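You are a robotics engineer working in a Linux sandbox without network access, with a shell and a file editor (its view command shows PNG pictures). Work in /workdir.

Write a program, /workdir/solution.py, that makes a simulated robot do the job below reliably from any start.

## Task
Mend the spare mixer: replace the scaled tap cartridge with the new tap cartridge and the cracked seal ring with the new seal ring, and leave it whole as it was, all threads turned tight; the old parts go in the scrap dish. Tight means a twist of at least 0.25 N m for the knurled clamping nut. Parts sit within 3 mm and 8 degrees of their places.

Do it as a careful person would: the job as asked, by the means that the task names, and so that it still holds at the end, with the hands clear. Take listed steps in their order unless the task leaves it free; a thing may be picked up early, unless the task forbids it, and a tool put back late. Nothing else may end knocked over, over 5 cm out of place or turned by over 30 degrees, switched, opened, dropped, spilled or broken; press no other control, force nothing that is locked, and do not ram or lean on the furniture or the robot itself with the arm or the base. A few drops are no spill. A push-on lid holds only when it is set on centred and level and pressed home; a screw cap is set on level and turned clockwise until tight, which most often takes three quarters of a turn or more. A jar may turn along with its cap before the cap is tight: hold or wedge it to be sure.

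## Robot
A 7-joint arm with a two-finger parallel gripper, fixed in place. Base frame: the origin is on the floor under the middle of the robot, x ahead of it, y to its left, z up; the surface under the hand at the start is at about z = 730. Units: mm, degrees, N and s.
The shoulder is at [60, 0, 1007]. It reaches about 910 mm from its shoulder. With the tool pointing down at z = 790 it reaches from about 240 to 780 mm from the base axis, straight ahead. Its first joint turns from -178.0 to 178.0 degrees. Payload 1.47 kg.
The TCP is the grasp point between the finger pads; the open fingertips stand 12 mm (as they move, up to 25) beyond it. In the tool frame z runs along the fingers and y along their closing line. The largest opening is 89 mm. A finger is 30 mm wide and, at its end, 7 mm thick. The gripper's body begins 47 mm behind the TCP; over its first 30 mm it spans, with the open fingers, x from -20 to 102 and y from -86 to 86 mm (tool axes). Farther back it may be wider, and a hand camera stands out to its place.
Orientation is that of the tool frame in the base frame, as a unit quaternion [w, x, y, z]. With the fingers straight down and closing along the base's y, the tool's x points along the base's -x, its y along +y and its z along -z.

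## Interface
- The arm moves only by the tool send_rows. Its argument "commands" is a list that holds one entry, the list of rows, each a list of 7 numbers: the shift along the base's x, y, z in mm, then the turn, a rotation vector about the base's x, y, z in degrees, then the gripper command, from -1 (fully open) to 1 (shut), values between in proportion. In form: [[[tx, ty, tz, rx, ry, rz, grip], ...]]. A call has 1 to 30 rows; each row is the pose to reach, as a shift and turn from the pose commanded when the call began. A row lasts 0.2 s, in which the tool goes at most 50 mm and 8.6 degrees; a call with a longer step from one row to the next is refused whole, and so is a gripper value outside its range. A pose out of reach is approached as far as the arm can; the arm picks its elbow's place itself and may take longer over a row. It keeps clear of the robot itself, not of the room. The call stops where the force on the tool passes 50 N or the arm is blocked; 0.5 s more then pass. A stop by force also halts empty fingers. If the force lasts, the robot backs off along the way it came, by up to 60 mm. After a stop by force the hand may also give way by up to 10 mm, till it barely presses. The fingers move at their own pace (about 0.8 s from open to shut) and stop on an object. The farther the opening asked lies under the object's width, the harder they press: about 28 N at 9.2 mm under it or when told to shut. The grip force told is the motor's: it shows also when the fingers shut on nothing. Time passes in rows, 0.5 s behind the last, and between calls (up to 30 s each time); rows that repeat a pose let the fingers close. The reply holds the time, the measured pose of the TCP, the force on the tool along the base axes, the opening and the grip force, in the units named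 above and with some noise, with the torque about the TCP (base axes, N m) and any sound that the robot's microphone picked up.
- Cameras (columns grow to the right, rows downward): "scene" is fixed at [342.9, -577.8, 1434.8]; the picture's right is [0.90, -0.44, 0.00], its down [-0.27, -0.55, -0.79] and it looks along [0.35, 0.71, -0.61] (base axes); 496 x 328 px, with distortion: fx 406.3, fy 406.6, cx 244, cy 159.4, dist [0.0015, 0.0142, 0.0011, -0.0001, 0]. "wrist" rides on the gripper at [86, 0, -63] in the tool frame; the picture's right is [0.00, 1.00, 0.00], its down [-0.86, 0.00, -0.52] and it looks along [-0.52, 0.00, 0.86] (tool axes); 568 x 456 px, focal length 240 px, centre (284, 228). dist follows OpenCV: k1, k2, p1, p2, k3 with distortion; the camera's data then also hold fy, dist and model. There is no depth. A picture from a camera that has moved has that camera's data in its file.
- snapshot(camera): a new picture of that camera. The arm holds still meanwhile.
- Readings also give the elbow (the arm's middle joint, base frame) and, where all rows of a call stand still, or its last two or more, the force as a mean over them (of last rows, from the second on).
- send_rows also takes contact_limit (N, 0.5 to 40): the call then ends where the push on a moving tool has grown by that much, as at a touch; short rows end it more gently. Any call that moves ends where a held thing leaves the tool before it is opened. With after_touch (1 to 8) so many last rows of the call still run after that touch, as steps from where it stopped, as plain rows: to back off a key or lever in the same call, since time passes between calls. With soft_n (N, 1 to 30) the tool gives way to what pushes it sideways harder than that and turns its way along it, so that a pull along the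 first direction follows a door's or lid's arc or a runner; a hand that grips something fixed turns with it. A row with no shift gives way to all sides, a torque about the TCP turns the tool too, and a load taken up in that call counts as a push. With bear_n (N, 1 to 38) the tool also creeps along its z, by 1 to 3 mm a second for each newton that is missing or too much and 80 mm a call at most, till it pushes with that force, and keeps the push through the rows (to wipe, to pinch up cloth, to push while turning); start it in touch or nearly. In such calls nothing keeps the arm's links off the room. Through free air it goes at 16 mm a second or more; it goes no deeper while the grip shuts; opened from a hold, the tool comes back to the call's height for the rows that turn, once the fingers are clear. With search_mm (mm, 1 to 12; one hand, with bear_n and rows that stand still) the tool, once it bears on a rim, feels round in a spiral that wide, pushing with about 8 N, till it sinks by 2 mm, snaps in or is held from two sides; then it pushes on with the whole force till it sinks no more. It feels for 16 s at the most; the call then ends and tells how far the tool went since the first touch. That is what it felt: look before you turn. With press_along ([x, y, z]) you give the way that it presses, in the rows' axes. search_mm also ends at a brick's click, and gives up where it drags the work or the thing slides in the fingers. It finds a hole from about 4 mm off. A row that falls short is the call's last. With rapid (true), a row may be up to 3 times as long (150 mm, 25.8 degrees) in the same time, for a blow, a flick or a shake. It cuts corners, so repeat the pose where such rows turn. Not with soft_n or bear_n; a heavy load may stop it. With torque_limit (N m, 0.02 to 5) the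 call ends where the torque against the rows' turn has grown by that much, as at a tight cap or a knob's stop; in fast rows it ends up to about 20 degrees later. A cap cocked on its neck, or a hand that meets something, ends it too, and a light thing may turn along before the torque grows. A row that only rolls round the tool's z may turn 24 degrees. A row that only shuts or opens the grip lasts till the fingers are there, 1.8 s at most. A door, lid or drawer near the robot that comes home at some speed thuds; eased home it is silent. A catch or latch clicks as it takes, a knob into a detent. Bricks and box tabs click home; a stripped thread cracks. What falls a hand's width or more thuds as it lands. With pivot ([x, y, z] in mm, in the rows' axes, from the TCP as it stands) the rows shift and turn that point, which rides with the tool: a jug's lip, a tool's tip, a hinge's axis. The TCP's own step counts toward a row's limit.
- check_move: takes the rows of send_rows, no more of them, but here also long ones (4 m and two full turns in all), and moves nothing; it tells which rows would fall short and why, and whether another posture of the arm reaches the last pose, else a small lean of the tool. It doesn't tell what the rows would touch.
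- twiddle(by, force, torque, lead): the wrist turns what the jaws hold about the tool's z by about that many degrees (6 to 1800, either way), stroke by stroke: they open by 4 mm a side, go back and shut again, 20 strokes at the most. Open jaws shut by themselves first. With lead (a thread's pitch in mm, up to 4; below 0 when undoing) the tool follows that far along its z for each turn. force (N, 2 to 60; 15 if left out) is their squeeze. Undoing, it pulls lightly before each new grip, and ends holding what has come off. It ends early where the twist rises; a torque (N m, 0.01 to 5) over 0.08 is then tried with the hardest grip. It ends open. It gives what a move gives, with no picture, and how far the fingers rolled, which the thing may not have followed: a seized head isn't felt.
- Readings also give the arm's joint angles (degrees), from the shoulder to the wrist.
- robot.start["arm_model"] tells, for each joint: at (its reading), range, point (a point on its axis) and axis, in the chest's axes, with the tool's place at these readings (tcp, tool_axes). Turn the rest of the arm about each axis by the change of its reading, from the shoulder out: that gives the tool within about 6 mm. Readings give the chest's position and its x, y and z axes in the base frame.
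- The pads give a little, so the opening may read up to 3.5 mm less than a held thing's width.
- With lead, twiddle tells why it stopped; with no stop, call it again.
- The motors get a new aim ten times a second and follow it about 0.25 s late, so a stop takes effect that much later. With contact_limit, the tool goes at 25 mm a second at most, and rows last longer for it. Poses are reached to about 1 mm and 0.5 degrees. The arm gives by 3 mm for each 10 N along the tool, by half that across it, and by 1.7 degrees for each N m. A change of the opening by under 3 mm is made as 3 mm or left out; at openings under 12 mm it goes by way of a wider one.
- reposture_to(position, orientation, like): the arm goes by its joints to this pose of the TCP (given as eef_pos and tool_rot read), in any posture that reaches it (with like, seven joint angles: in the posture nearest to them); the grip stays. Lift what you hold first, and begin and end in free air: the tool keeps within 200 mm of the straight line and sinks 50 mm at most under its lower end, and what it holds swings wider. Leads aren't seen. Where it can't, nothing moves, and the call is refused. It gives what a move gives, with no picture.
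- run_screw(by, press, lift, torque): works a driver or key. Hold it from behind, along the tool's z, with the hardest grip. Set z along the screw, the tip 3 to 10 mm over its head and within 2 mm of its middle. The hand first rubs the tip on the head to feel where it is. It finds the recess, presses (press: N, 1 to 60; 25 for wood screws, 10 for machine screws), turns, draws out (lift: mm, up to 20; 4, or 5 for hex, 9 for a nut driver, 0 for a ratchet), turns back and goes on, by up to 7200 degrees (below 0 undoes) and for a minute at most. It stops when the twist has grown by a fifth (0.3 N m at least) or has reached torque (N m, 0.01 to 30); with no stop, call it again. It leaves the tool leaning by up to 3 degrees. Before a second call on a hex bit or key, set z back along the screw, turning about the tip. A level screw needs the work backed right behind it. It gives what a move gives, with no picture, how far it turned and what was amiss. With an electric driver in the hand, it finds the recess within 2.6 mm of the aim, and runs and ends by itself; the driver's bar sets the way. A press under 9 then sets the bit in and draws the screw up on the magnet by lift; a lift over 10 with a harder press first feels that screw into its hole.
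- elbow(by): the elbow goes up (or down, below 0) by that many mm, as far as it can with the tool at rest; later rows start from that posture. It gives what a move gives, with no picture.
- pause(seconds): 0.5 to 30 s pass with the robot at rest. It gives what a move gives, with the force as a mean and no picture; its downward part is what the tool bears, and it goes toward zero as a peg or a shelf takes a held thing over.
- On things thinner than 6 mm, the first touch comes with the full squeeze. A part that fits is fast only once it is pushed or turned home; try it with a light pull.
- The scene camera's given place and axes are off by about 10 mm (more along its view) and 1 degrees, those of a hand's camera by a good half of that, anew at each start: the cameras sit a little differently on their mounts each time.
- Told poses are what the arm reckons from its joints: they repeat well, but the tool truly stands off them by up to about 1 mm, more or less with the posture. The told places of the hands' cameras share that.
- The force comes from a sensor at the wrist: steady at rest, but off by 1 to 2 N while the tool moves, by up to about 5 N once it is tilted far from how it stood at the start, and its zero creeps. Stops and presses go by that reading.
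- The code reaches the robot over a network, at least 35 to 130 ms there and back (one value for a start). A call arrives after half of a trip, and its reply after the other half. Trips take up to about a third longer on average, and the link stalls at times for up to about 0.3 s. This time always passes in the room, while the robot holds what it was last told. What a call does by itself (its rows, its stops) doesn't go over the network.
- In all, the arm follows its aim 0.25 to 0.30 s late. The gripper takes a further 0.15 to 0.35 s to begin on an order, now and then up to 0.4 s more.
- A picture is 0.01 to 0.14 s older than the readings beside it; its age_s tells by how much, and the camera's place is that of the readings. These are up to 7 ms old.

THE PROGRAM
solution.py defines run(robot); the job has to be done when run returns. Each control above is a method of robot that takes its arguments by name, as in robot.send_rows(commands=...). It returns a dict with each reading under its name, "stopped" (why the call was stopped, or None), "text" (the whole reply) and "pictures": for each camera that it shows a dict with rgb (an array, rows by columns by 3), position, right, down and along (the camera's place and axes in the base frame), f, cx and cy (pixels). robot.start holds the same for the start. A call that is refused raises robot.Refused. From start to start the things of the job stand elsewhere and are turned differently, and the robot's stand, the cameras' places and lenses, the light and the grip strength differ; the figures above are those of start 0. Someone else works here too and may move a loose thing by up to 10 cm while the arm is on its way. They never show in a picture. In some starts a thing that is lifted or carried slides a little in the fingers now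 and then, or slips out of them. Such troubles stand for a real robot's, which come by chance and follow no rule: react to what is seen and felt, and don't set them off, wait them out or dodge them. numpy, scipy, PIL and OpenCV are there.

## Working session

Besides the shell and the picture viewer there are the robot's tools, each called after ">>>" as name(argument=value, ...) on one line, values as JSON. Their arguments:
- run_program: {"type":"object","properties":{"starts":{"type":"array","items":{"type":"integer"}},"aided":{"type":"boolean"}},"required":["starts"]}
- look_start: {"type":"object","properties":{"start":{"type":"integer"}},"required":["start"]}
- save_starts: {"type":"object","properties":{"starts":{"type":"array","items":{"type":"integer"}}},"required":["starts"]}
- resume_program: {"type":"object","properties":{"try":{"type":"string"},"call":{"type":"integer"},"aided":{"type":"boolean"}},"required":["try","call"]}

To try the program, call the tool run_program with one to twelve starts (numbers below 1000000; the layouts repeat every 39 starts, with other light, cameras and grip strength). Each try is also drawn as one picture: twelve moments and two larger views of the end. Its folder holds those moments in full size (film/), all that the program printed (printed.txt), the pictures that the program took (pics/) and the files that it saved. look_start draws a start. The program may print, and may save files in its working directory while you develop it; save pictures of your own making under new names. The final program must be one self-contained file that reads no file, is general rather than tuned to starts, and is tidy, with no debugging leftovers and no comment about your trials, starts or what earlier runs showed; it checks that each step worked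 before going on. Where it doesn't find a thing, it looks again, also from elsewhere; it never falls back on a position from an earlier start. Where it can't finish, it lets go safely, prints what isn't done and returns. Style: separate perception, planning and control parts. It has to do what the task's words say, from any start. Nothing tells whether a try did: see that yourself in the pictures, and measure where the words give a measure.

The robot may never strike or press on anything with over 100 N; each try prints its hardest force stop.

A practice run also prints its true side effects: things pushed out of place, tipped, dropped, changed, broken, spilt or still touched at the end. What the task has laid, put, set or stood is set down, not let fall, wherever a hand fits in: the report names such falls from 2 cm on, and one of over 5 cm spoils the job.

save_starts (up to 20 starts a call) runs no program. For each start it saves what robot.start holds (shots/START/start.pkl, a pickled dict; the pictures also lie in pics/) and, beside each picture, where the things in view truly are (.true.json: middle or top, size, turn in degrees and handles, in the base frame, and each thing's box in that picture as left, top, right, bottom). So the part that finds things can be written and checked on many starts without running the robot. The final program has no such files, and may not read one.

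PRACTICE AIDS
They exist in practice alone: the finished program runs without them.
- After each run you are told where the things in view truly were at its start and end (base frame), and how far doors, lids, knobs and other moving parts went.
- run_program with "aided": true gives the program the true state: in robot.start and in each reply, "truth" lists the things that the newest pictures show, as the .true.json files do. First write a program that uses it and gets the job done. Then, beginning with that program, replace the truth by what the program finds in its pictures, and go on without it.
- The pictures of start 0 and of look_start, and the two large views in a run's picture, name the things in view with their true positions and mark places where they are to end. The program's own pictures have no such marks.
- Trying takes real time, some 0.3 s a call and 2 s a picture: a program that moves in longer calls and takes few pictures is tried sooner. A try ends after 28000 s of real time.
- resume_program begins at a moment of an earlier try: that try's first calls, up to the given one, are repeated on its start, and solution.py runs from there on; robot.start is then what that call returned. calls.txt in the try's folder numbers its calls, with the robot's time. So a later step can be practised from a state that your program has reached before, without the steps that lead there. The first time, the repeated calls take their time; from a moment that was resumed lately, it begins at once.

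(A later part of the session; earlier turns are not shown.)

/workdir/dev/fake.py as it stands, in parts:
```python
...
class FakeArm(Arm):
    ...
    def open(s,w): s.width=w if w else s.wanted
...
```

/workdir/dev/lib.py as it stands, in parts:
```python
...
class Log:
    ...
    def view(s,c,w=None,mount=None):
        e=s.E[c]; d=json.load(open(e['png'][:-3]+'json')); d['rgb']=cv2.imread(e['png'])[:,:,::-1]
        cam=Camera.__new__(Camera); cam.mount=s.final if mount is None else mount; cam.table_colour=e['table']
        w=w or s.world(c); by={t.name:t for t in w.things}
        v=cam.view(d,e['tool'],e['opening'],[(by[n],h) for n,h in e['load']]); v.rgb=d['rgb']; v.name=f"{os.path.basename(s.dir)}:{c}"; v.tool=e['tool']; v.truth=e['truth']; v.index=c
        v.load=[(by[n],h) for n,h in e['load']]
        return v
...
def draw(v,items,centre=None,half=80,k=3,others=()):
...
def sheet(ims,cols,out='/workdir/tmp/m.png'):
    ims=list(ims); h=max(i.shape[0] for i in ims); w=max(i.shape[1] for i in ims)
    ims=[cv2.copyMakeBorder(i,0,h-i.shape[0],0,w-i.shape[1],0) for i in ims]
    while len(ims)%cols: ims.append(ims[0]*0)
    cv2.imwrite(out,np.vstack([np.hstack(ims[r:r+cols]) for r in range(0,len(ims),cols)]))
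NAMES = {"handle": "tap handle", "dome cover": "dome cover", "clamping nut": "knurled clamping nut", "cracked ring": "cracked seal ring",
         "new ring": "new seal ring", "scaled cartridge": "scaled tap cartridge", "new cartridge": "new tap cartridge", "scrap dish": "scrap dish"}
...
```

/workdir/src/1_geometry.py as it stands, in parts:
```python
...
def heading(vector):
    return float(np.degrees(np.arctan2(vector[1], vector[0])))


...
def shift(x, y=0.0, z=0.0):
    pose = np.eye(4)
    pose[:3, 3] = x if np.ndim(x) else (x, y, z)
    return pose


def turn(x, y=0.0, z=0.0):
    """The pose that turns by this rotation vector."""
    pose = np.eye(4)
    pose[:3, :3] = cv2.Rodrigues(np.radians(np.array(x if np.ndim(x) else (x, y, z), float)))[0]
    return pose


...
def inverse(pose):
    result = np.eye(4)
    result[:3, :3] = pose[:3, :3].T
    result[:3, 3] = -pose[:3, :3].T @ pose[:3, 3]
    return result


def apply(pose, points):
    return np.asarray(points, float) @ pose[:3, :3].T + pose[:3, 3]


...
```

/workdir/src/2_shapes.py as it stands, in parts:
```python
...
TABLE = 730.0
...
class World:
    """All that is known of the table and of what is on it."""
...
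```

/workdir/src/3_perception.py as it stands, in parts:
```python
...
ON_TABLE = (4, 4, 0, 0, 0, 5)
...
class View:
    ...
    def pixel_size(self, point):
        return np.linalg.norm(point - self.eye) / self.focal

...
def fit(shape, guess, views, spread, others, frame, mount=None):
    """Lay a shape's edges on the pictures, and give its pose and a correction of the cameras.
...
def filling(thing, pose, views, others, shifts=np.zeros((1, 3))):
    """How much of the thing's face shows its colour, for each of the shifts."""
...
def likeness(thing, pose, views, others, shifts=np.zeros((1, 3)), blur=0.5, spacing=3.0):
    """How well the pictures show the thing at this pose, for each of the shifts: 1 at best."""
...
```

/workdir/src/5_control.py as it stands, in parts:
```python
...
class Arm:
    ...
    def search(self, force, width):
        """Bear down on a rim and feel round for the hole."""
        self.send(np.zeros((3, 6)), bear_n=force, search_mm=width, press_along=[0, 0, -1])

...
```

```bash
cd /workdir && cat >> dev/lib.py <<'E'
def closeups(run,name,lo,hi,n=6,mm=55,px=200,model=None):
    """the nearest views of a thing by its true place"""
    L=Log(run); c=[]
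    for k,e in L.E.items():
        t=e['truth'].get(NAMES[name])
        if t and lo<=k<=hi:
            C=np.array(t['centre'],float); loc=apply(inverse(e['tool']@L.final),C)
            if loc[2]>0 and (np.abs(loc[:2])<loc[2]*np.array((0.9,0.7))).all(): c.append((np.linalg.norm(loc),k,C,round(heading((e['tool']@L.final)[:3,3]-C)/35)))
    out=[];seen=set()
    for d,k,C,b in sorted(c,key=lambda x:x[0]):
        if b in seen or len(out)>=n: continue
        seen.add(b); v=L.view(k); h=int(mm/v.pixel_size(C)); out.append(draw(v,model(v,C) if model else [],C,h,px/h))
    return out
E
cat > /tmp/v.py <<'E'
exec(open('/workdir/dev/lib.py').read())
sheet(closeups('044_start0','scaled cartridge',212,500,4)+closeups('044_start8','handle',28,500,4,80)+closeups('044_start5','scaled cartridge',172,500,4),4)
E
python3 /tmp/v.py; sed -n '/^ 209/,/^ 240/p' runs/044_start0/trace.txt | cut -c1-170
```

```text
 209      INDUCED DROP ['scaled cartridge'] [ 657.  -115.2  915.4] w 0.0
 209      TROUBLE Lost the part slipped out of the fingers at [ 657.  -115.2  915.4] w 0.0
 209  let_go
 212  scrap_old_parts
 215    locate scaled cartridge [215] 0.31/0.27 [ 709.4 -187.6  768. ] yaw 38 tilt 0 | err [181.4 -72.6  20. ] truth yaw -67 tilt 90 BADEST 4.9s
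 221     confirmed False 0.17/0.26 none
 223    locate scaled cartridge [223] 0.22/0.31 none 4.9s
 228    locate scaled cartridge [225, 228] -1.00/0.26 none 9.3s
 233    locate scaled cartridge [230, 233] -1.00/0.21 none 6.8s
 238    locate scaled cartridge [235, 238] -1.00/0.22 none 9.0s
 242    locate scaled cartridge [240, 242] 0.22/0.26 none 9.6s
 243       * elbow {'by': 200} [696.8 -93.3 901.1] F [0.8 0.1 0.3] w 53.5 j7 -58 out of reach, approached as far as the arm can: row 1
 246       * elbow {'by': 200} [452.9 315.4 901.3] F [ 0.5  0.3 -0.1] w 53.5 j7 -59 out of reach, approached as far as the arm can: row 1
 248    locate scaled cartridge [245, 248] -1.00/-1.00 none 8.0s
 253    locate scaled cartridge [250, 253] 0.17/0.23 none 8.1s
 257    locate scaled cartridge [255, 257] 0.05/0.27 none 7.2s
 258       * elbow {'by': 200} [ 633.3 -388.1  900.9] F [ 0.7  0.8 -0.3] w 53.5 j7 65 out of reach, approached as far as the arm can: row 1
 263    locate scaled cartridge [261, 263] -1.00/-1.00 none 7.6s
 266       * elbow {'by': 200} [226.  302.2 901. ] F [ 0.6  0.5 -0.5] w 53.5 j7 -80 out of reach, approached as far as the arm can: row 1
 269    locate scaled cartridge [265, 269] 0.18/0.15 none 8.1s
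 270       * elbow {'by': 200} [312.8 226.3 900.7] F [ 0.4  0.4 -0.1] w 53.5 j7 64 out of reach, approached as far as the arm can: row 1
 275    locate scaled cartridge [272, 275] 0.13/0.17 none 6.4s
 279       * elbow {'by': 200} [426.4 502.3 901.2] F [ 0.7  0.5 -0.4] w 53.5 j7 -78 out of reach, approached as far as the arm can: row 1
 282    locate scaled cartridge [278, 282] -1.00/0.17 none 6.2s
 286       * elbow {'by': 200} [ 220.3 -379.6  901.2] F [ 0.8  0.4 -0.5] w 53.5 j7 70 out of reach, approached as far as the arm can: row 1
 288    locate scaled cartridge [285, 288] 0.14/0.25 none 6.9s
 292       * elbow {'by': 200} [216.3 490.7 900.9] F [ 0.6  0.3 -0.2] w 53.5 j7 -69 out of reach, approached as far as the arm can: row 1
 295    locate scaled cartridge [291, 295] -1.00/0.29 none 7.8s
 295    TROUBLE Trouble the scaled cartridge is nowhere to be seen at [319.7 440.  900.7] w 53.5
 295   found_by_mixer scaled cartridge
 301    on mixer scaled cartridge [297, 299, 301] -0.04 [662.3  48.9 857. ] yaw -85 tilt 22 | err [134.3 163.9 109. ] truth yaw -67 tilt 90 bad 28.6s
 301    locate scaled cartridge [297, 299, 301] -1.00/0.15 none 10.9s
 301  scrap_old_parts
 304    locate scaled cartridge [304] 0.20/0.26 none 4.2s
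 306    locate scaled cartridge [306] 0.14/0.30 none 4.4s
 311    locate scaled cartridge [308, 311] -1.00/0.27 none 8.9s
 316    locate scaled cartridge [313, 316] -1.00/0.21 none 7.0s
 321    locate scaled cartridge [318, 321] -1.00/0.22 none 9.4s
 325    locate scaled cartridge [323, 325] 0.22/0.26 none 9.2s
 326       * elbow {'by': 200} [696.7 -93.2 900.9] F [ 0.7  0.2 -0.4] w 53.5 j7 -62 out of reach, approached as far as the arm can: row 1
 329       * elbow {'by': 200} [452.7 315.9 901.2] F [ 0.8  0.1 -0.4] w 53.5 j7 -58 out of reach, approached as far as the arm can: row 1
 331    locate scaled cartridge [328, 331] -1.00/-1.00 none 8.3s
 336    locate scaled cartridge [333, 336] -1.00/0.24 none 8.0s
 340    locate scaled cartridge [338, 340] 0.06/0.28 [ 527.3 -114.2  748.3] yaw -66 tilt 90 | err [-0.7  0.8  0.3] truth yaw -67 tilt 90 6.7s
 341        * elbow {'by': 200} [ 633.1 -387.9  901.4] F [ 1.2 -0.2 -0.3] w 53.5 j7 66 out of reach, approached as far as the arm can: row 1
 345     confirmed False 0.22/0.24 none
 349    locate scaled cartridge [347, 349] -1.00/-1.00 none 7.6s
 354    locate scaled cartridge [351, 354] 0.17/0.15 none 8.4s
 357       * elbow {'by': 200} [ 508.  -303.1  901.1] F [ 0.5  0.  -0.6] w 53.5 j7 -89 out of reach, approached as far as the arm can: row 1
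 360    locate scaled cartridge [356, 360] 0.10/0.16 none 6.5s
 361       * elbow {'by': 200} [ 432.5 -390.   901.1] F [ 0.6  0.4 -0.3] w 53.5 j7 61 out of reach, approached as far as the arm can: row 1
 367    locate scaled cartridge [364, 367] -1.00/0.15 none 6.4s
 368       * elbow {'by': 200} [426.1 502.5 901.3] F [ 0.6  0.2 -0.4] w 53.5 j7 -76 out of reach, approached as far as the arm can: row 1
 372       * elbow {'by': 200} [ 321.4 -330.2  900.5] F [ 0.6  0.4 -0.5] w 53.5 j7 -63 out of reach, approached as far as the arm can: row 1
 374    locate scaled cartridge [371, 374] 0.14/0.25 none 6.4s
 375       * elbow {'by': 200} [ 220.9 -379.8  900.9] F [ 0.5  0.4 -0.4] w 53.5 j7 72 out of reach, approached as far as the arm can: row 1
 379       * elbow {'by': 200} [319.5 439.8 901.1] F [ 0.4  0.3 -0.3] w 53.5 j7 81 out of reach, approached as far as the arm can: row 1
 382    locate scaled cartridge [378, 382] -1.00/0.31 none 7.1s
 382    TROUBLE Trouble the scaled cartridge is nowhere to be seen at [216.2 490.9 900.9] w 53.5
 382   found_by_mixer scaled cartridge
 383       * elbow {'by': 200} [216.  490.9 900.8] F [ 0.6  0.5 -0.7] w 53.5 j7 -64 out of reach, approached as far as the arm can: row 1
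 389    on mixer scaled cartridge [385, 387, 389] -0.04 [664.1  48.5 859.2] yaw -93 tilt 35 | err [136.1 163.5 111.2] truth yaw -67 tilt 90 bad 27.0s
 389    locate scaled cartridge [385, 387, 389] -1.00/0.15 none 10.9s
 389  scrap_old_parts
 391    locate scaled cartridge [391] 0.21/0.26 none 5.0s
 393    locate scaled cartridge [393] 0.10/0.31 none 5.0s
 399    locate scaled cartridge [395, 399] -1.00/0.27 none 9.3s
 404    locate scaled cartridge [401, 404] -1.00/0.23 none 7.2s
 405       * elbow {'by': 200} [654.  315.  900.6] F [0.5 0.1 0.1] w 53.5 j7 -69 out of reach, approached as far as the arm can: row 1
 410    locate scaled cartridge [407, 410] -1.00/0.33 none 9.4s
 416    locate scaled cartridge [414, 416] 0.21/0.26 none 9.2s
 417       * elbow {'by': 200} [696.2 -93.1 900.6] F [0.2 0.  0.2] w 53.5 j7 -57 out of reach, approached as far as the arm can: row 1
 421       * elbow {'by': 200} [454.1 315.  900.9] F [ 0.4  0.3 -0.3] w 53.5 j7 -60 out of reach, approached as far as the arm can: row 1
 423    locate scaled cartridge [420, 423] -1.00/-1.00 none 8.1s
 428    locate scaled cartridge [425, 428] -1.00/0.24 none 7.7s
 432    locate scaled cartridge [430, 432] 0.06/0.27 none 6.7s
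 433       * elbow {'by': 200} [ 634.1 -388.5  901.5] F [ 0.4  0.1 -0.2] w 53.5 j7 65 out of reach, approached as far as the arm can: row 1
 440    locate scaled cartridge [436, 440] -1.00/0.16 none 7.8s
 443       * elbow {'by': 200} [226.1 302.3 900.6] F [ 0.5  0.3 -0.3] w 53.5 j7 -80 out of reach, approached as far as the arm can: row 1
 446    locate scaled cartridge [442, 446] 0.11/0.15 none 8.1s
 447       * elbow {'by': 200} [312.2 226.2 900.5] F [0.6 0.3 0.1] w 53.5 j7 63 out of reach, approached as far as the arm can: row 1
 452    locate scaled cartridge [449, 452] 0.12/0.15 none 6.1s
 456       * elbow {'by': 200} [426.1 502.  901.1] F [ 0.4  0.2 -0.1] w 53.5 j7 -78 out of reach, approached as far as the arm can: row 1
 459    locate scaled cartridge [455, 459] -1.00/0.19 none 5.9s
 463       * elbow {'by': 200} [ 220.4 -379.7  900.6] F [0.1 0.8 0.2] w 53.5 j7 83 out of reach, approached as far as the arm can: row 1
 465    locate scaled cartridge [462, 465] 0.13/0.22 none 7.2s
 466       * elbow {'by': 200} [ 321.1 -330.1  900.8] F [ 0.1  0.3 -0.3] w 53.5 j7 -53 out of reach, approached as far as the arm can: row 1
 472    locate scaled cartridge [469, 472] -1.00/0.25 none 7.3s
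 472    TROUBLE Trouble the scaled cartridge is nowhere to be seen at [318.8 439.8 900.7] w 53.5
 472   found_by_mixer scaled cartridge
 478    on mixer scaled cartridge [474, 476, 478] -0.04 [664.4  48.8 858.9] yaw -84 tilt 35 | err [136.4 163.8 110.9] truth yaw -67 tilt 90 bad 28.9s
 478    locate scaled cartridge [474, 476, 478] -1.00/0.15 none 10.1s
 478  scrap_old_parts
 481    locate scaled cartridge [481] 0.26/0.30 [ 527.2 -114.3  748.3] yaw -66 tilt 90 | err [-0.8  0.7  0.3] truth yaw -67 tilt 90 5.7s
 482        * elbow {'by': 200} [ 663.3 -156.6  895.8] F [0.3 0.6 0.1] w 53.5 j7 54 out of reach, approached as far as the arm can: row 1
 486     confirmed False 0.20/0.15 none
 488    locate scaled cartridge [488] 0.15/0.31 none 4.1s
 493    locate scaled cartridge [490, 493] -1.00/0.25 none 9.3s
 498    locate scaled cartridge [495, 498] -1.00/0.26 none 6.6s
 503    locate scaled cartridge [500, 503] -1.00/0.24 none 8.0s
 507    locate scaled cartridge [505, 507] 0.20/0.26 none 9.6s
 508       * elbow {'by': 200} [696.5 -92.7 900.4] F [0.1 0.6 0.1] w 53.5 j7 -61 out of reach, approached as far as the arm can: row 1
 511       * elbow {'by': 200} [452.9 315.8 901. ] F [ 0.2  0.3 -0.3] w 53.5 j7 -57 out of reach, approached as far as the arm can: row 1
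 513    locate scaled cartridge [510, 513] -1.00/-1.00 none 7.9s
 518    locate scaled cartridge [515, 518] 0.18/0.21 none 7.7s
 522    locate scaled cartridge [520, 522] 0.16/0.27 none 6.5s
 523       * elbow {'by': 200} [ 633.  -388.2  901.1] F [ 0.   0.8 -0.2] w 53.5 j7 66 out of reach, approached as far as the arm can: row 1
 528    locate scaled cartridge [526, 528] -1.00/-1.00 none 6.4s
 531       * elbow {'by': 200} [225.9 302.2 901.1] F [ 0.3  0.8 -0.2] w 53.5 j7 -87 out of reach, approached as far as the arm can: row 1
 534    locate scaled cartridge [530, 534] 0.11/0.12 none 7.0s
 535       * elbow {'by': 200} [312.7 226.4 900.4] F [-0.1  0.5 -0.2] w 53.5 j7 64 out of reach, approached as far as the arm can: row 1
 540    locate scaled cartridge [537, 540] 0.13/0.15 none 5.3s
 544       * elbow {'by': 200} [426.1 502.2 901.1] F [ 0.3  0.8 -0.3] w 53.5 j7 -76 out of reach, approached as far as the arm can: row 1
 547    locate scaled cartridge [543, 547] -1.00/0.16 none 5.9s
 551       * elbow {'by': 200} [ 220.4 -380.   900.9] F [ 0.4  1.  -0.5] w 53.5 j7 82 out of reach, approached as far as the arm can: row 1
 553    locate scaled cartridge [550, 553] 0.13/0.24 none 6.1s
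 554       * elbow {'by': 200} [ 321.3 -329.9  900.8] F [ 0.   0.5 -0.4] w 53.5 j7 -59 out of reach, approached as far as the arm can: row 1
 560    locate scaled cartridge [557, 560] -1.00/0.27 none 6.3s
 560    TROUBLE Trouble the scaled cartridge is nowhere to be seen at [319.4 440.4 901.2] w 53.5
 560   found_by_mixer scaled cartridge
 566    on mixer scaled cartridge [562, 564, 566] -0.03 [662.4  49.2 855.8] yaw -85 tilt 21 | err [134.4 164.2 107.8] truth yaw -67 tilt 90 bad 24.5s
 566    locate scaled cartridge [562, 564, 566] -1.00/0.15 none 8.8s
 566  stand_back
 566  insert new cartridge
 566   find_rib new cartridge
 568     locate new cartridge [568] 0.48 [672.6 257.9 764. ] yaw 9 tilt 0 | err [-1.4 -0.1 -0. ] truth yaw 98 tilt 0 0.2s
 568    locate new cartridge [568] 0.48 [672.6 257.9 764. ] yaw 10 tilt 0 | err [-1.4 -0.1 -0. ] truth yaw 98 tilt 0 0.2s
 568    rib 0.00 at 11 1
 571     locate new cartridge [571] 0.39/0.39/0.14 [673.1 257.  764. ] yaw 10 tilt 0 | err [-0.9 -1.  -0. ] truth yaw 98 tilt 0 2.1s
 571    locate new cartridge [568, 571] 0.44 [672.8 257.6 764. ] yaw 10 tilt 0 | err [-1.2 -0.4 -0. ] truth yaw 98 tilt 0 0.4s
 571    rib 0.00 at 99 2
 573     locate new cartridge [573] 0.48 [674.5 259.1 764. ] yaw 99 tilt 0 | err [ 0.5  1.1 -0. ] truth yaw 98 tilt 0 0.2s
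 573    locate new cartridge [568, 571, 573] 0.48 [673.6 258.8 764. ] yaw 99 tilt 0 | err [-0.4  0.8 -0. ] truth yaw 98 tilt 0 0.6s
 573    rib 0.82 at 99 3
 573    rib [673.6 258.8 764. ] yaw 99 tilt 0 | err [-0.4  0.8 -0. ] truth yaw 98 tilt 0
 573   take new cartridge
 573    transfer w 34.7 lean 0 roll -31 0.1s
 575     locate new cartridge [575] 0.39/0.38/0.11 [674.  259.4 764. ] yaw 98 tilt 0 | err [-0.   1.4 -0. ] truth yaw 98 tilt 0 2.4s
 575    grasp new cartridge
 577     held w 34.8 [672.8 259.4 784.1] lean 0 j7 -35/-31
 578   set_on
 581    hold kept 0.39 [663.4  58.6 898.4] yaw -90 tilt 0 | err [-0.6 -0.4  0.4] truth yaw -91 tilt 0
 581    lower_onto
 582       * send_rows {'contact_limit': 4.0} [663.9  58.1 891.4] F [-0.6 -0.1 -1.5] w 34.8 j7 123 stopped in row 20: touch
 583       * send_rows {'bear_n': 8, 'search_mm': 4, 'press_along': [0, 0, -1]} [663.1  57.7 876.3] F [ 0.5  0.2 -0.3] w 34.8 j7 122 the tool went since the first touch: 
 584       * send_rows {'contact_limit': 4.0} [663.1  57.7 876.3] F [0.4 0.5 0.2] w 34.8 j7 122 stopped in row 3: touch
 584     lowered True [-1.3 -0.6  0.2]
 586  fit_ring
 586   take new ring
 586    transfer w 5.6 lean 18 roll 1 0.2s
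 588       * elbow {'by': 200} [662.   56.7 926. ] F [-0.1  0.5 -0.5] w 21.6 j7 132 out of reach, approached as far as the arm can: row 1
 591     locate new ring [591] 0.50 [470.4  36.9 734. ] yaw 0 tilt 0 | err [-0.6  0.9  0. ] truth yaw 53 tilt 0 0.1s
 591    grasp new ring
 594     held w 6.5 [471.9  16.3 758.6] lean 18 j7 -2/1
 595   set_on
 598     INDUCED DROP ['new ring'] [665.2  29.9 934.1] w 0.0
 598     TROUBLE Lost the part slipped out of the fingers at [665.2  29.9 934.1] w 0.0
 598  let_go
 601  fit_ring
 601   found_on_cartridge new ring new cartridge
 605    ring seated False [('new', array([657.,  57., 861.]), 44)]
 605    ring on new ring [603, 605] 0.29 dir -170 exp -87 z 30 [659.   58.3 855.5] yaw -170 tilt 33 | err [ 2.   1.3 -5.5] truth yaw 16 tilt 44 BADEST
 605   lead_down new ring new cartridge
 605    grasp new ring
 609     held w 47.5 [655.   57.5 870.6] lean 17 j7 -9/-7
 612    lower_onto
 613       * send_rows {'contact_limit': 4.0} [667.9  59.6 863.7] F [-0.5  0.3  0. ] w 47.5 j7 -6 stopped in row 15: touch
 614       * send_rows {'bear_n': 5, 'search_mm': 2.5, 'press_along': [0, 0, -1]} [667.9  59.1 853.6] F [ 0.9 -0.4  0.1] w 47.5 j7 -5 the tool went since the first touch:
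 615       * send_rows {'contact_limit': 4.0} [668.   59.1 853.5] F [0.7 0.  0.2] w 47.5 j7 -5 stopped in row 4: touch
 616       * send_rows {'bear_n': 5, 'search_mm': 2.5, 'press_along': [0, 0, -1]} [668.5  59.1 846.2] F [0.4 0.4 1. ] w 47.5 j7 -5 the tool went since the first touch: [0
 617     lowered True [ 0.6  0.  -3.4]
 619  fit_ring
 619   found_on_cartridge new ring new cartridge
 623    ring seated True [('new', array([665.,  58., 836.]), 0)]
 623  fit_nut
 623   take clamping nut
 623    transfer w 47 lean 0 roll -7 0.1s
 626     locate clamping nut [626] 0.55 [562.2 223.5 741.5] yaw 1 tilt 0 | err [ 0.2  0.5 -0.5] truth yaw 89 tilt 0 0.1s
 626    grasp clamping nut
 629     held w 47.3 [562.8 223.9 757.9] lean 0 j7 -4/-7
 630   set_on
 633    hold kept 0.46 [664.4  59.3 917. ] yaw -30 tilt 0 | err [0.4 0.3 0. ] truth yaw 58 tilt 0
 633    lower_onto
 635       * send_rows {'contact_limit': 4.0} [665.6  58.3 873.1] F [ 1.   0.3 -0.1] w 47.3 j7 4 stopped in row 13: touch
 635     lowered True [ 0.5 -0.2  0.2]
< truncated lines 186-309 >
...e [943, 946] -1.00/0.17 none 5.6s
 951     locate scaled cartridge [948, 951] 0.10/0.26 none 6.6s
 955     locate scaled cartridge [953, 955] 0.14/0.25 none 6.2s
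 960     locate scaled cartridge [958, 960] 0.17/0.25 none 5.6s
 963        * elbow {'by': 200} [226.8 302.3 900.1] F [-0.2  1.3 -0.5] w 63.6 j7 -84 out of reach, approached as far as the arm can: row 1
 966     locate scaled cartridge [962, 966] 0.13/0.13 none 6.7s
 967        * elbow {'by': 200} [313.  225.4 900.5] F [ 0.3  1.5 -0.4] w 63.6 j7 66 out of reach, approached as far as the arm can: row 1
 972     locate scaled cartridge [969, 972] 0.14/0.33 none 5.2s
 976        * elbow {'by': 200} [426.3 501.8 900.8] F [ 0.1  0.6 -0.2] w 63.6 j7 -72 out of reach, approached as far as the arm can: row 1
 979     locate scaled cartridge [975, 979] 0.14/0.29 none 5.2s
 983        * elbow {'by': 200} [ 221.1 -379.9  900.4] F [0.2 1.7 0. ] w 63.6 j7 76 out of reach, approached as far as the arm can: row 1
 985     locate scaled cartridge [982, 985] 0.17/0.28 none 6.0s
 986        * elbow {'by': 200} [ 321.4 -330.2  900.4] F [0.2 1.2 0. ] w 63.6 j7 -61 out of reach, approached as far as the arm can: row 1
 992     locate scaled cartridge [989, 992] 0.15/0.26 none 5.8s
 992     TROUBLE Trouble the scaled cartridge is nowhere to be seen at [319.5 440.  900.3] w 63.6
 992    found_by_mixer scaled cartridge
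 998     on mixer scaled cartridge [994, 996, 998] -0.16 [660.1  50.7 926.2] yaw -90 tilt 24 | err [129.1 171.7 178.2] truth yaw -69 tilt 90 bad 2.9s
 998     locate scaled cartridge [994, 996, 998] 0.16/0.15 none 7.6s
 998  check_dish
1002    locate scrap dish [1000, 1002] 0.48 [ 711.8 -167.7  743.7] yaw -92 tilt 0 | err [-0.2  0.3  0. ] truth yaw -92 tilt 0 0.5s
1002   locate cracked ring [1000, 1002] 0.60 [ 711.8 -177.8  738. ] yaw 87 tilt 0 | err [-0.2  1.2 -0. ] truth yaw 156 tilt 0 0.1s
1002   scrap_old_parts
1004     locate scaled cartridge [1004] 0.31/0.27 [ 709.4 -187.6  768. ] yaw 41 tilt 0 | err [178.4 -66.6  20. ] truth yaw -69 tilt 90 BADEST 3.8s
1005         * elbow {'by': 200} [ 663.8 -156.5  894.7] F [-0.1  2.1 -0.2] w 63.6 j7 51 out of reach, approached as far as the arm can: row 1
1009      confirmed False 0.07/0.26 none
1011     locate scaled cartridge [1011] 0.20/0.19 none 3.4s
1016     locate scaled cartridge [1013, 1016] 0.18/0.29 [ 531.8 -120.4  748.3] yaw -70 tilt 90 | err [0.8 0.6 0.3] truth yaw -69 tilt 90 4.7s
1020      confirmed False 0.00/0.27 none
1026     locate scaled cartridge [1023, 1026] 0.14/0.29 none 6.1s
1029        * elbow {'by': 200} [475.9   1.6 900.8] F [ 0.4  1.5 -0.2] w 63.6 j7 78 out of reach, approached as far as the arm can: row 1
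1032     locate scaled cartridge [1028, 1032] 0.00/0.32 none 6.4s
1035        * elbow {'by': 200} [696.9 -93.6 900.6] F [-0.1  1.2  0.3] w 63.6 j7 -76 out of reach, approached as far as the arm can: row 1
1037     locate scaled cartridge [1034, 1037] 0.29/0.26 none 7.4s
1038        * elbow {'by': 200} [ 660.9 -199.8  900.6] F [0.3 1.4 0. ] w 63.6 j7 60 out of reach, approached as far as the arm can: row 1
1042     locate scaled cartridge [1040, 1042] -1.00/0.12 none 5.2s
1047     locate scaled cartridge [1044, 1047] 0.11/0.26 none 5.8s
1051     locate scaled cartridge [1049, 1051] 0.12/0.26 none 5.3s
1056     locate scaled cartridge [1054, 1056] 0.15/0.25 none 5.2s
1061     locate scaled cartridge [1058, 1061] 0.12/0.15 none 7.2s
1064        * elbow {'by': 200} [ 508.5 -303.4  900.7] F [ 0.1  1.1 -0.2] w 63.6 j7 -85 out of reach, approached as far as the arm can: row 1
1067     locate scaled cartridge [1063, 1067] 0.12/0.28 none 5.4s
1068        * elbow {'by': 200} [ 432.3 -389.8  900.5] F [0.2 1.3 0. ] w 63.6 j7 62 out of reach, approached as far as the arm can: row 1
1074     locate scaled cartridge [1071, 1074] 0.16/0.26 none 5.6s
1075        * elbow {'by': 200} [426.2 501.9 900.4] F [0.4 1.1 0. ] w 63.6 j7 -74 out of reach, approached as far as the arm can: row 1
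1079        * elbow {'by': 200} [ 321.7 -330.5  900.4] F [ 0.5  1.1 -0.2] w 63.6 j7 -64 out of reach, approached as far as the arm can: row 1
1081     locate scaled cartridge [1078, 1081] 0.17/0.26 none 6.2s
1082        * elbow {'by': 200} [ 221.2 -379.5  900.4] F [ 0.3  1.5 -0.3] w 63.6 j7 71 out of reach, approached as far as the arm can: row 1
1086        * elbow {'by': 200} [319.6 439.6 900.3] F [ 0.5  1.2 -0.1] w 63.6 j7 82 out of reach, approached as far as the arm can: row 1
1089     locate scaled cartridge [1085, 1089] 0.15/0.25 none 5.1s
1089     TROUBLE Trouble the scaled cartridge is nowhere to be seen at [216.6 490.5 900.6] w 63.6
1089    found_by_mixer scaled cartridge
1090        * elbow {'by': 200} [216.9 490.4 900.8] F [0.3 0.7 0.1] w 63.6 j7 -72 out of reach, approached as far as the arm can: row 1
1096     on mixer scaled cartridge [1092, 1094, 1096] 0.08 [667.9  55.1 869.8] yaw -70 tilt 24 3.4s
1096     locate scaled cartridge [1092, 1094, 1096] 0.15/0.18 none 8.7s
1096  check_dish
1097      * elbow {'by': 200} [660.5  47.2 953.7] F [ 0.2  1.  -0.1] w 63.6 j7 88 out of reach, approached as far as the arm can: row 1
1101    locate scrap dish [1099, 1101] 0.49 [ 711.9 -167.6  743.7] yaw -92 tilt 0 | err [-0.1  0.4  0. ] truth yaw -92 tilt 0 0.6s
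1101   locate cracked ring [1099, 1101] 0.61 [ 711.7 -177.7  738. ] yaw 88 tilt 0 | err [-0.3  1.3 -0. ] truth yaw 156 tilt 0 0.1s
1101   scrap_old_parts
1103     locate scaled cartridge [1103] 0.27/0.28 [ 709.1 -188.1  768. ] yaw 14 tilt 0 | err [178.1 -67.1  20. ] truth yaw -69 tilt 90 BADEST 4.4s
1107      confirmed False 0.13/0.23 none
1109     locate scaled cartridge [1109] 0.18/0.28 none 4.0s
1114     locate scaled cartridge [1111, 1114] 0.17/0.28 [ 531.5 -120.6  748.3] yaw -70 tilt 90 | err [0.5 0.4 0.3] truth yaw -69 tilt 90 5.4s
1118      confirmed False 0.20/0.28 none
1124     locate scaled cartridge [1121, 1124] 0.11/0.21 none 4.8s
1129     locate scaled cartridge [1126, 1129] 0.16/0.27 none 5.0s
1132        * elbow {'by': 200} [696.9 -93.2 900.7] F [0.4 0.8 0. ] w 63.6 j7 -76 out of reach, approached as far as the arm can: row 1
1134     locate scaled cartridge [1131, 1134] 0.29/0.25 none 6.0s
1135        * elbow {'by': 200} [ 661.4 -199.4  900.8] F [0.2 0.8 0. ] w 63.6 j7 61 out of reach, approached as far as the arm can: row 1
1139     locate scaled cartridge [1137, 1139] -1.00/0.13 none 5.1s
1144     locate scaled cartridge [1141, 1144] 0.10/0.25 none 6.5s
1148     locate scaled cartridge [1146, 1148] 0.14/0.25 none 6.0s
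1153     locate scaled cartridge [1151, 1153] 0.19/0.26 none 5.6s
1158     locate scaled cartridge [1155, 1158] 0.12/0.14 none 6.7s
1161        * elbow {'by': 200} [ 508.3 -303.4  900.5] F [ 0.7  0.9 -0.1] w 63.6 j7 -86 out of reach, approached as far as the arm can: row 1
1164     locate scaled cartridge [1160, 1164] 0.12/0.26 none 4.6s
1165        * elbow {'by': 200} [ 432.8 -389.9  900.6] F [ 0.4  0.9 -0.5] w 63.6 j7 62 out of reach, approached as far as the arm can: row 1
1171     locate scaled cartridge [1168, 1171] 0.12/0.26 none 4.8s
1172        * elbow {'by': 200} [426.7 502.  900.6] F [ 0.5  0.4 -0.2] w 63.6 j7 -74 out of reach, approached as far as the arm can: row 1
1177        * elbow {'by': 200} [ 321.7 -330.5  900.1] F [ 0.3  0.9 -0.2] w 63.6 j7 -64 out of reach, approached as far as the arm can: row 1
1179     locate scaled cartridge [1176, 1179] 0.17/0.28 none 5.3s
1180        * elbow {'by': 200} [ 220.7 -379.6  900.4] F [ 0.5  0.9 -0.5] w 63.6 j7 72 out of reach, approached as far as the arm can: row 1
1185        * elbow {'by': 200} [319.3 439.7 901. ] F [0.4 0.8 0. ] w 63.6 j7 81 out of reach, approached as far as the arm can: row 1
1188     locate scaled cartridge [1184, 1188] 0.16/0.28 none 6.1s
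1188     TROUBLE Trouble the scaled cartridge is nowhere to be seen at [216.4 490.4 901. ] w 63.6
1188    found_by_mixer scaled cartridge
1189        * elbow {'by': 200} [216.4 490.3 900.9] F [0.4 0.7 0. ] w 63.6 j7 -65 out of reach, approached as far as the arm can: row 1
1195     on mixer scaled cartridge [1191, 1193, 1195] -0.14 [660.6  57.4 887.4] yaw -109 tilt 25 3.1s
1195     locate scaled cartridge [1191, 1193, 1195] 0.13/0.18 none 8.1s
1195  check_dish
1199    locate scrap dish [1197, 1199] 0.49 [ 711.8 -167.6  743.7] yaw -92 tilt 0 | err [-0.2  0.4  0. ] truth yaw -92 tilt 0 0.7s
1199   locate cracked ring [1197, 1199] 0.59 [ 711.7 -177.8  738. ] yaw 90 tilt 0 | err [-0.3  1.2 -0. ] truth yaw 156 tilt 0 0.1s
1199   scrap_old_parts
1201     locate scaled cartridge [1201] 0.32/0.26 [ 709.5 -187.4  768. ] yaw 40 tilt 0 | err [178.5 -66.4  20. ] truth yaw -69 tilt 90 BADEST 5.2s
1205      confirmed False 0.11/0.27 none
1207     locate scaled cartridge [1207] 0.18/0.31 none 4.2s
1210        * elbow {'by': 200} [668.5 116.  901.5] F [0.1 0.9 0.2] w 63.6 j7 -75 out of reach, approached as far as the arm can: row 1
1213     locate scaled cartridge [1209, 1213] 0.17/0.28 [ 532.5 -120.5  748.3] yaw -71 tilt 90 | err [1.5 0.5 0.3] truth yaw -69 tilt 90 6.0s
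1217      confirmed False 0.17/0.27 none
1223     locate scaled cartridge [1220, 1223] 0.14/0.28 none 6.1s
1226        * elbow {'by': 200} [475.8   1.5 900.5] F [ 0.4  0.9 -0.2] w 63.6 j7 78 out of reach, approached as far as the arm can: row 1
1229     locate scaled cartridge [1225, 1229] 0.17/0.28 none 6.4s
1232        * elbow {'by': 200} [697.  -93.5 901.1] F [ 0.3  0.9 -0.4] w 63.6 j7 -77 out of reach, approached as far as the arm can: row 1
1234     locate scaled cartridge [1231, 1234] 0.29/0.27 none 7.4s
1235        * elbow {'by': 200} [ 660.4 -200.1  901.2] F [ 0.   0.6 -0.1] w 63.6 j7 64 out of reach, approached as far as the arm can: row 1
1239     locate scaled cartridge [1237, 1239] -1.00/0.14 none 6.0s
1244     locate scaled cartridge [1241, 1244] 0.10/0.26 none 6.6s
1248     locate scaled cartridge [1246, 1248] 0.12/0.26 none 5.7s
1253     locate scaled cartridge [1251, 1253] 0.18/0.17 none 6.0s
1258     locate scaled cartridge [1255, 1258] 0.14/0.29 none 6.8s
1261        * elbow {'by': 200} [ 508.2 -303.1  900.7] F [0.2 0.9 0.1] w 63.6 j7 -89 out of reach, approached as far as the arm can: row 1
1264     locate scaled cartridge [1260, 1264] 0.12/0.29 none 5.0s
1265        * elbow {'by': 200} [ 432.1 -390.3  900.7] F [0.  0.9 0. ] w 63.6 j7 63 out of reach, approached as far as the arm can: row 1
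1271     locate scaled cartridge [1268, 1271] -1.00/0.29 none 5.0s
1272        * elbow {'by': 200} [426.2 501.7 901.1] F [ 0.   0.9 -0.2] w 63.6 j7 -74 out of reach, approached as far as the arm can: row 1
1276        * elbow {'by': 200} [ 321.8 -329.5  901.2] F [0.2 0.9 0.2] w 63.6 j7 -64 out of reach, approached as far as the arm can: row 1
1278     locate scaled cartridge [1275, 1278] 0.18/0.28 none 5.8s
1279        * elbow {'by': 200} [ 220.8 -379.   900.9] F [0.2 1.4 0. ] w 63.6 j7 71 out of reach, approached as far as the arm can: row 1
1283        * elbow {'by': 200} [319.4 439.2 901.2] F [0.2 0.7 0.1] w 63.6 j7 82 out of reach, approached as far as the arm can: row 1
1287     locate scaled cartridge [1282, 1287] 0.21/0.27 none 5.5s
1287     TROUBLE Trouble the scaled cartridge is nowhere to be seen at [216.  491.4 900.4] w 63.6
1287    found_by_mixer scaled cartridge
1288        * elbow {'by': 200} [215.9 491.5 900.5] F [ 0.1  0.9 -0.1] w 63.6 j7 -70 out of reach, approached as far as the arm can: row 1
1295     on mixer scaled cartridge [1290, 1292, 1295] -0.16 [660.6  58.  886.5] yaw -107 tilt 25 3.1s
1295     locate scaled cartridge [1290, 1292, 1295] 0.17/0.20 none 7.8s
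1295  check_dish
1296      * elbow {'by': 200} [660.1  46.9 953.7] F [ 0.2  0.8 -0.3] w 63.6 j7 87 out of reach, approached as far as the arm can: row 1
1300    locate scrap dish [1298, 1300] 0.49 [ 712.  -167.7  743.7] yaw -92 tilt 0 | err [-0.   0.3  0. ] truth yaw -92 tilt 0 0.6s
1300   locate cracked ring [1298, 1300] 0.62 [ 711.8 -177.9  738. ] yaw 87 tilt 0 | err [-0.2  1.1 -0. ] truth yaw 156 tilt 0 0.1s
1300   scrap_old_parts
1302     locate scaled cartridge [1302] 0.27/0.27 [ 709.1 -188.2  768. ] yaw 13 tilt 0 | err [178.1 -67.2  20. ] truth yaw -69 tilt 90 BADEST 4.2s
1306      confirmed False 0.10/0.26 none
1308     locate scaled cartridge [1308] 0.20/0.29 none 3.7s
1313     locate scaled cartridge [1310, 1313] 0.19/0.30 [ 531.8 -121.   748.3] yaw -70 tilt 90 | err [0.8 0.  0.3] truth yaw -69 tilt 90 5.4s
1317      confirmed False 0.18/0.25 none
1323     locate scaled cartridge [1320, 1323] 0.16/0.28 none 5.9s
1326        * elbow {'by': 200} [476.    1.1 899.9] F [ 0.1  1.  -0.1] w 63.6 j7 78 out of reach, approached as far as the arm can: row 1
1329     locate scaled cartridge [1325, 1329] 0.16/0.28 none 5.8s
1332        * elbow {'by': 200} [697.1 -93.6 900.3] F [ 0.1  1.2 -0.1] w 63.6 j7 -77 out of reach, approached as far as the arm can: row 1
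1334     locate scaled cartridge [1331, 1334] 0.27/0.27 none 6.1s
1335        * elbow {'by': 200} [ 660.7 -200.2  900.3] F [0.4 1.  0.1] w 63.6 j7 64 out of reach, approached as far as the arm can: row 1
1339     locate scaled cartridge [1337, 1339] -1.00/0.14 none 4.6s
1344     locate scaled cartridge [1341, 1344] 0.11/0.27 none 5.4s
1348     locate scaled cartridge [1346, 1348] 0.12/0.27 none 5.7s
1353     locate scaled cartridge [1351, 1353] 0.17/0.19 none 5.1s
1360     locate scaled cartridge [1356, 1360] 0.14/0.29 none 6.3s
1363        * elbow {'by': 200} [ 508.2 -302.7  901.1] F [0.5 0.8 0.1] w 63.6 j7 -89 out of reach, approached as far as the arm can: row 1
1366     locate scaled cartridge [1362, 1366] 0.10/0.28 none 5.0s
1367        * elbow {'by': 200} [ 432.3 -389.3  900.9] F [ 0.5  0.9 -0.2] w 63.6 j7 62 out of reach, approached as far as the arm can: row 1
1373     locate scaled cartridge [1370, 1373] -1.00/0.29 none 5.0s
1374        * elbow {'by': 200} [426.7 502.  900.6] F [ 0.5  0.9 -0.6] w 63.6 j7 -74 out of reach, approached as far as the arm can: row 1
1378        * elbow {'by': 200} [ 321.4 -330.1  900.4] F [ 0.3  0.7 -0.3] w 63.6 j7 -64 out of reach, approached as far as the arm can: row 1
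1380     locate scaled cartridge [1377, 1380] 0.17/0.26 none 5.8s
1381        * elbow {'by': 200} [ 221.2 -379.1  900.6] F [ 0.6  1.  -0.1] w 63.6 j7 71 out of reach, approached as far as the arm can: row 1
1385        * elbow {'by': 200} [319.4 439.8 901.2] F [ 0.2  0.9 -0.1] w 63.6 j7 81 out of reach, approached as far as the arm can: row 1
1388     locate scaled cartridge [1384, 1388] 0.16/0.28 none 5.8s
1388     TROUBLE Trouble the scaled cartridge is nowhere to be seen at [216.5 491.4 901.1] w 63.6
1388    found_by_mixer scaled cartridge
1389        * elbow {'by': 200} [216.4 491.4 901.1] F [0.6 0.7 0.1] w 63.6 j7 -71 out of reach, approached as far as the arm can: row 1
1395     on mixer scaled cartridge [1391, 1393, 1395] -0.16 [660.3  59.  885.5] yaw -110 tilt 25 3.0s
1395     locate scaled cartridge [1391, 1393, 1395] 0.16/0.19 none 7.9s
1395  stand_back
1395  check_mixer
1399  cpu 1584 s, mem 392 MB
```

View /workdir/tmp/m.png

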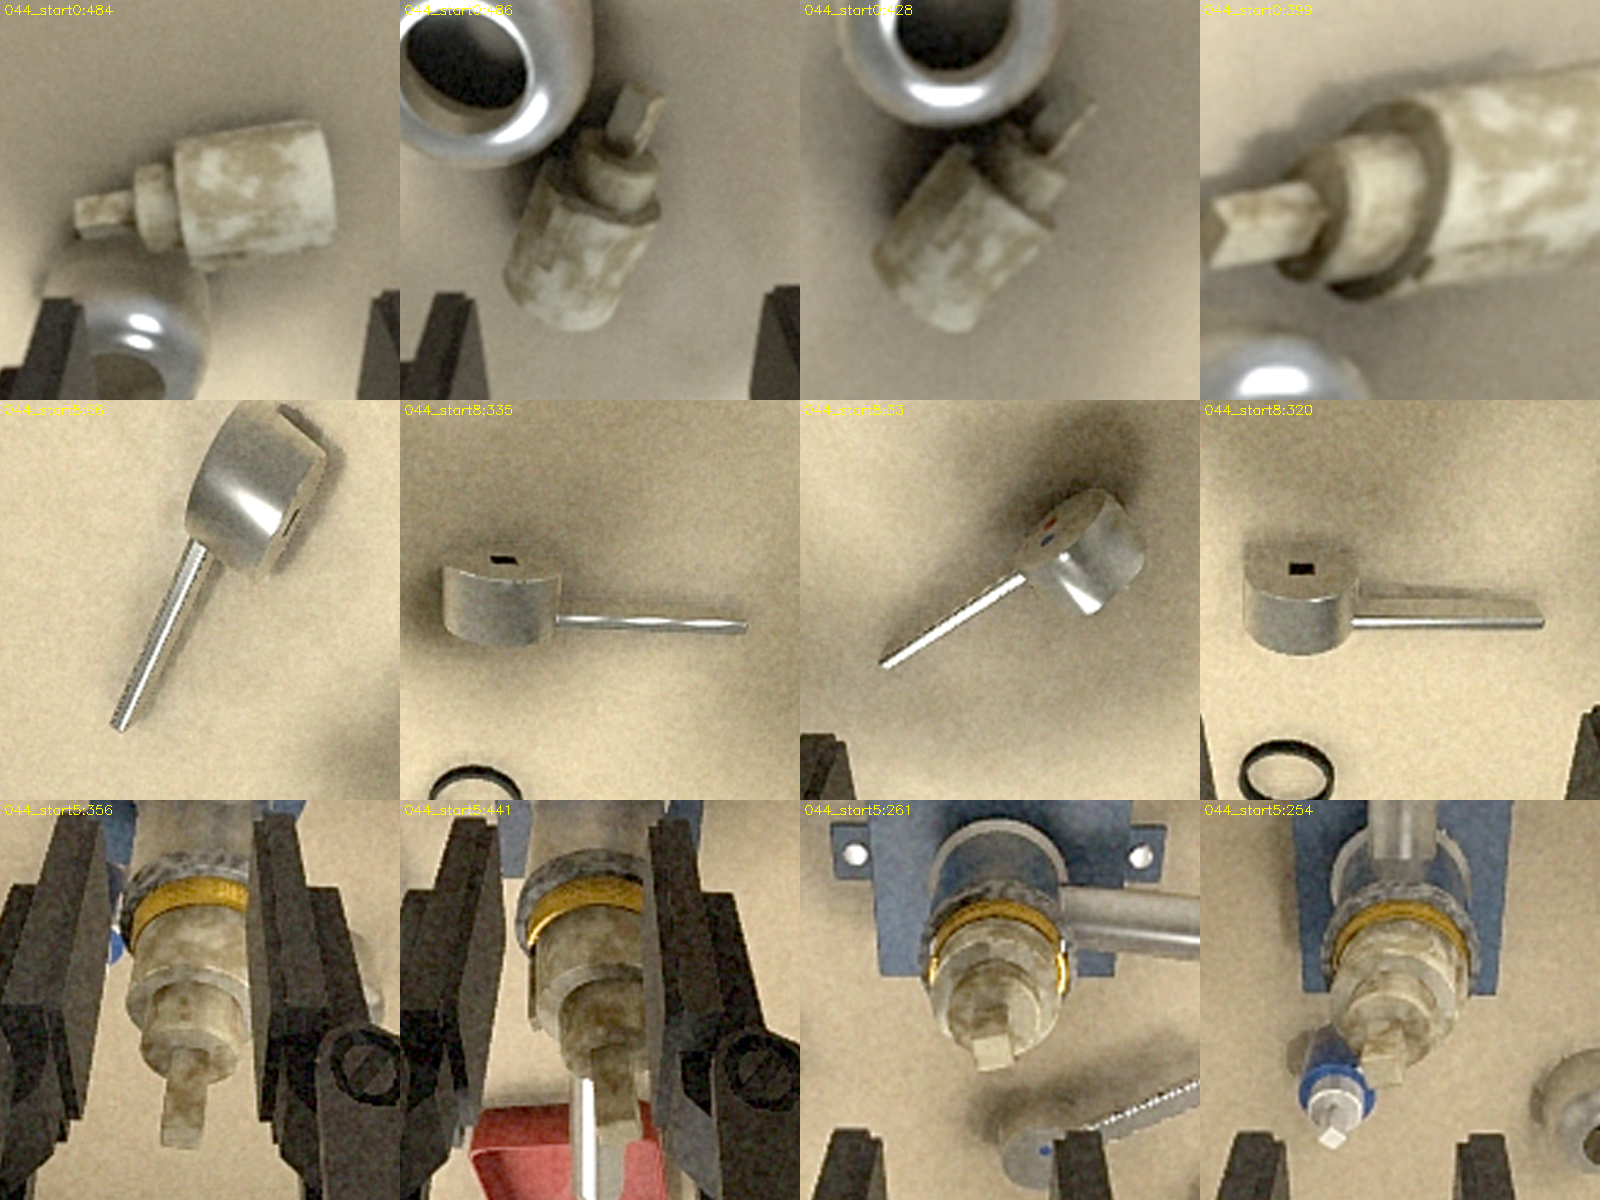

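```bash
cd /workdir && grep -h "on mixer" runs/03[5-9]_*/trace.txt runs/04*/trace.txt | python3 -c "
import sys,re,collections
d=collections.defaultdict(list)
for l in sys.stdin:
    m=re.search(r'on mixer (.*?) \[.*?\] (-?[0-9.]+)',l); d[m.group(1),'bad' if ' bad' in l else 'ok' if 'err' in l else '?'].append(float(m.group(2)))
for k,v in sorted(d.items()): print(k,sorted(v))
" | cut -c1-250; cat > /tmp/v.py <<'E'
exec(open('/workdir/dev/lib.py').read())
H=World().handle
def model(v,C):
    best=None
    for s in (90,-90):
        rest=turn(0,8,0)@turn(s,0,0)@shift(0,0,-H.centre[2]); rest=shift(0,0,-apply(rest,H.skin)[:,2].min())@rest
        for y in range(0,360,6):
            p=turn(0,0,y)@rest; p=shift(*(C-apply(p,H.centre))[:2],TABLE)@p
            sc=likeness(H,p,[v],[],blur=1.2)[0]
            if best is None or sc>best[0]: best=sc,p
    p=fit(H.shape,best[1],[v],ON_TABLE,[],shift(C))[0]; print(likeness(H,p,[v],[])[0],filling(H,p,[v],[]),apply(p,H.centre)-C)
    return [(H.shape,p)]
sheet(closeups('044_start8','handle',28,500,4,70,300,model),2)
E
python3 /tmp/v.py
```

```text
('clamping nut', 'ok') [0.54, 0.54, 0.54, 0.55, 0.57]
('dome cover', 'bad') [-0.2]
('dome cover', 'ok') [0.32]
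('handle', 'bad') [-0.11, -0.11, -0.11, -0.11, -0.11, -0.11, -0.1]
('handle', 'ok') [0.44]
('new cartridge', 'ok') [0.49]
('new ring', 'bad') [0.23, 0.29]
('scaled cartridge', '?') [-0.16, -0.16, -0.14, -0.14, -0.02, 0.08]
('scaled cartridge', 'bad') [-0.16, -0.04, -0.04, -0.04, -0.03]
('scaled cartridge', 'ok') [0.19, 0.21, 0.23, 0.23, 0.23, 0.24, 0.25, 0.25, 0.26, 0.28, 0.29, 0.29, 0.3, 0.33, 0.33]
0.30101355375916805 [0.47] [-0.16 -1.31 -0.6 ]
0.2472872471366144 [0.5] [-0.44 -1.11 -0.6 ]
0.0999499022581826 [0.51] [ 2.43  1.64 -0.6 ]
0.3155156852507828 [0.5] [-0.44  0.92 -0.6 ]
```

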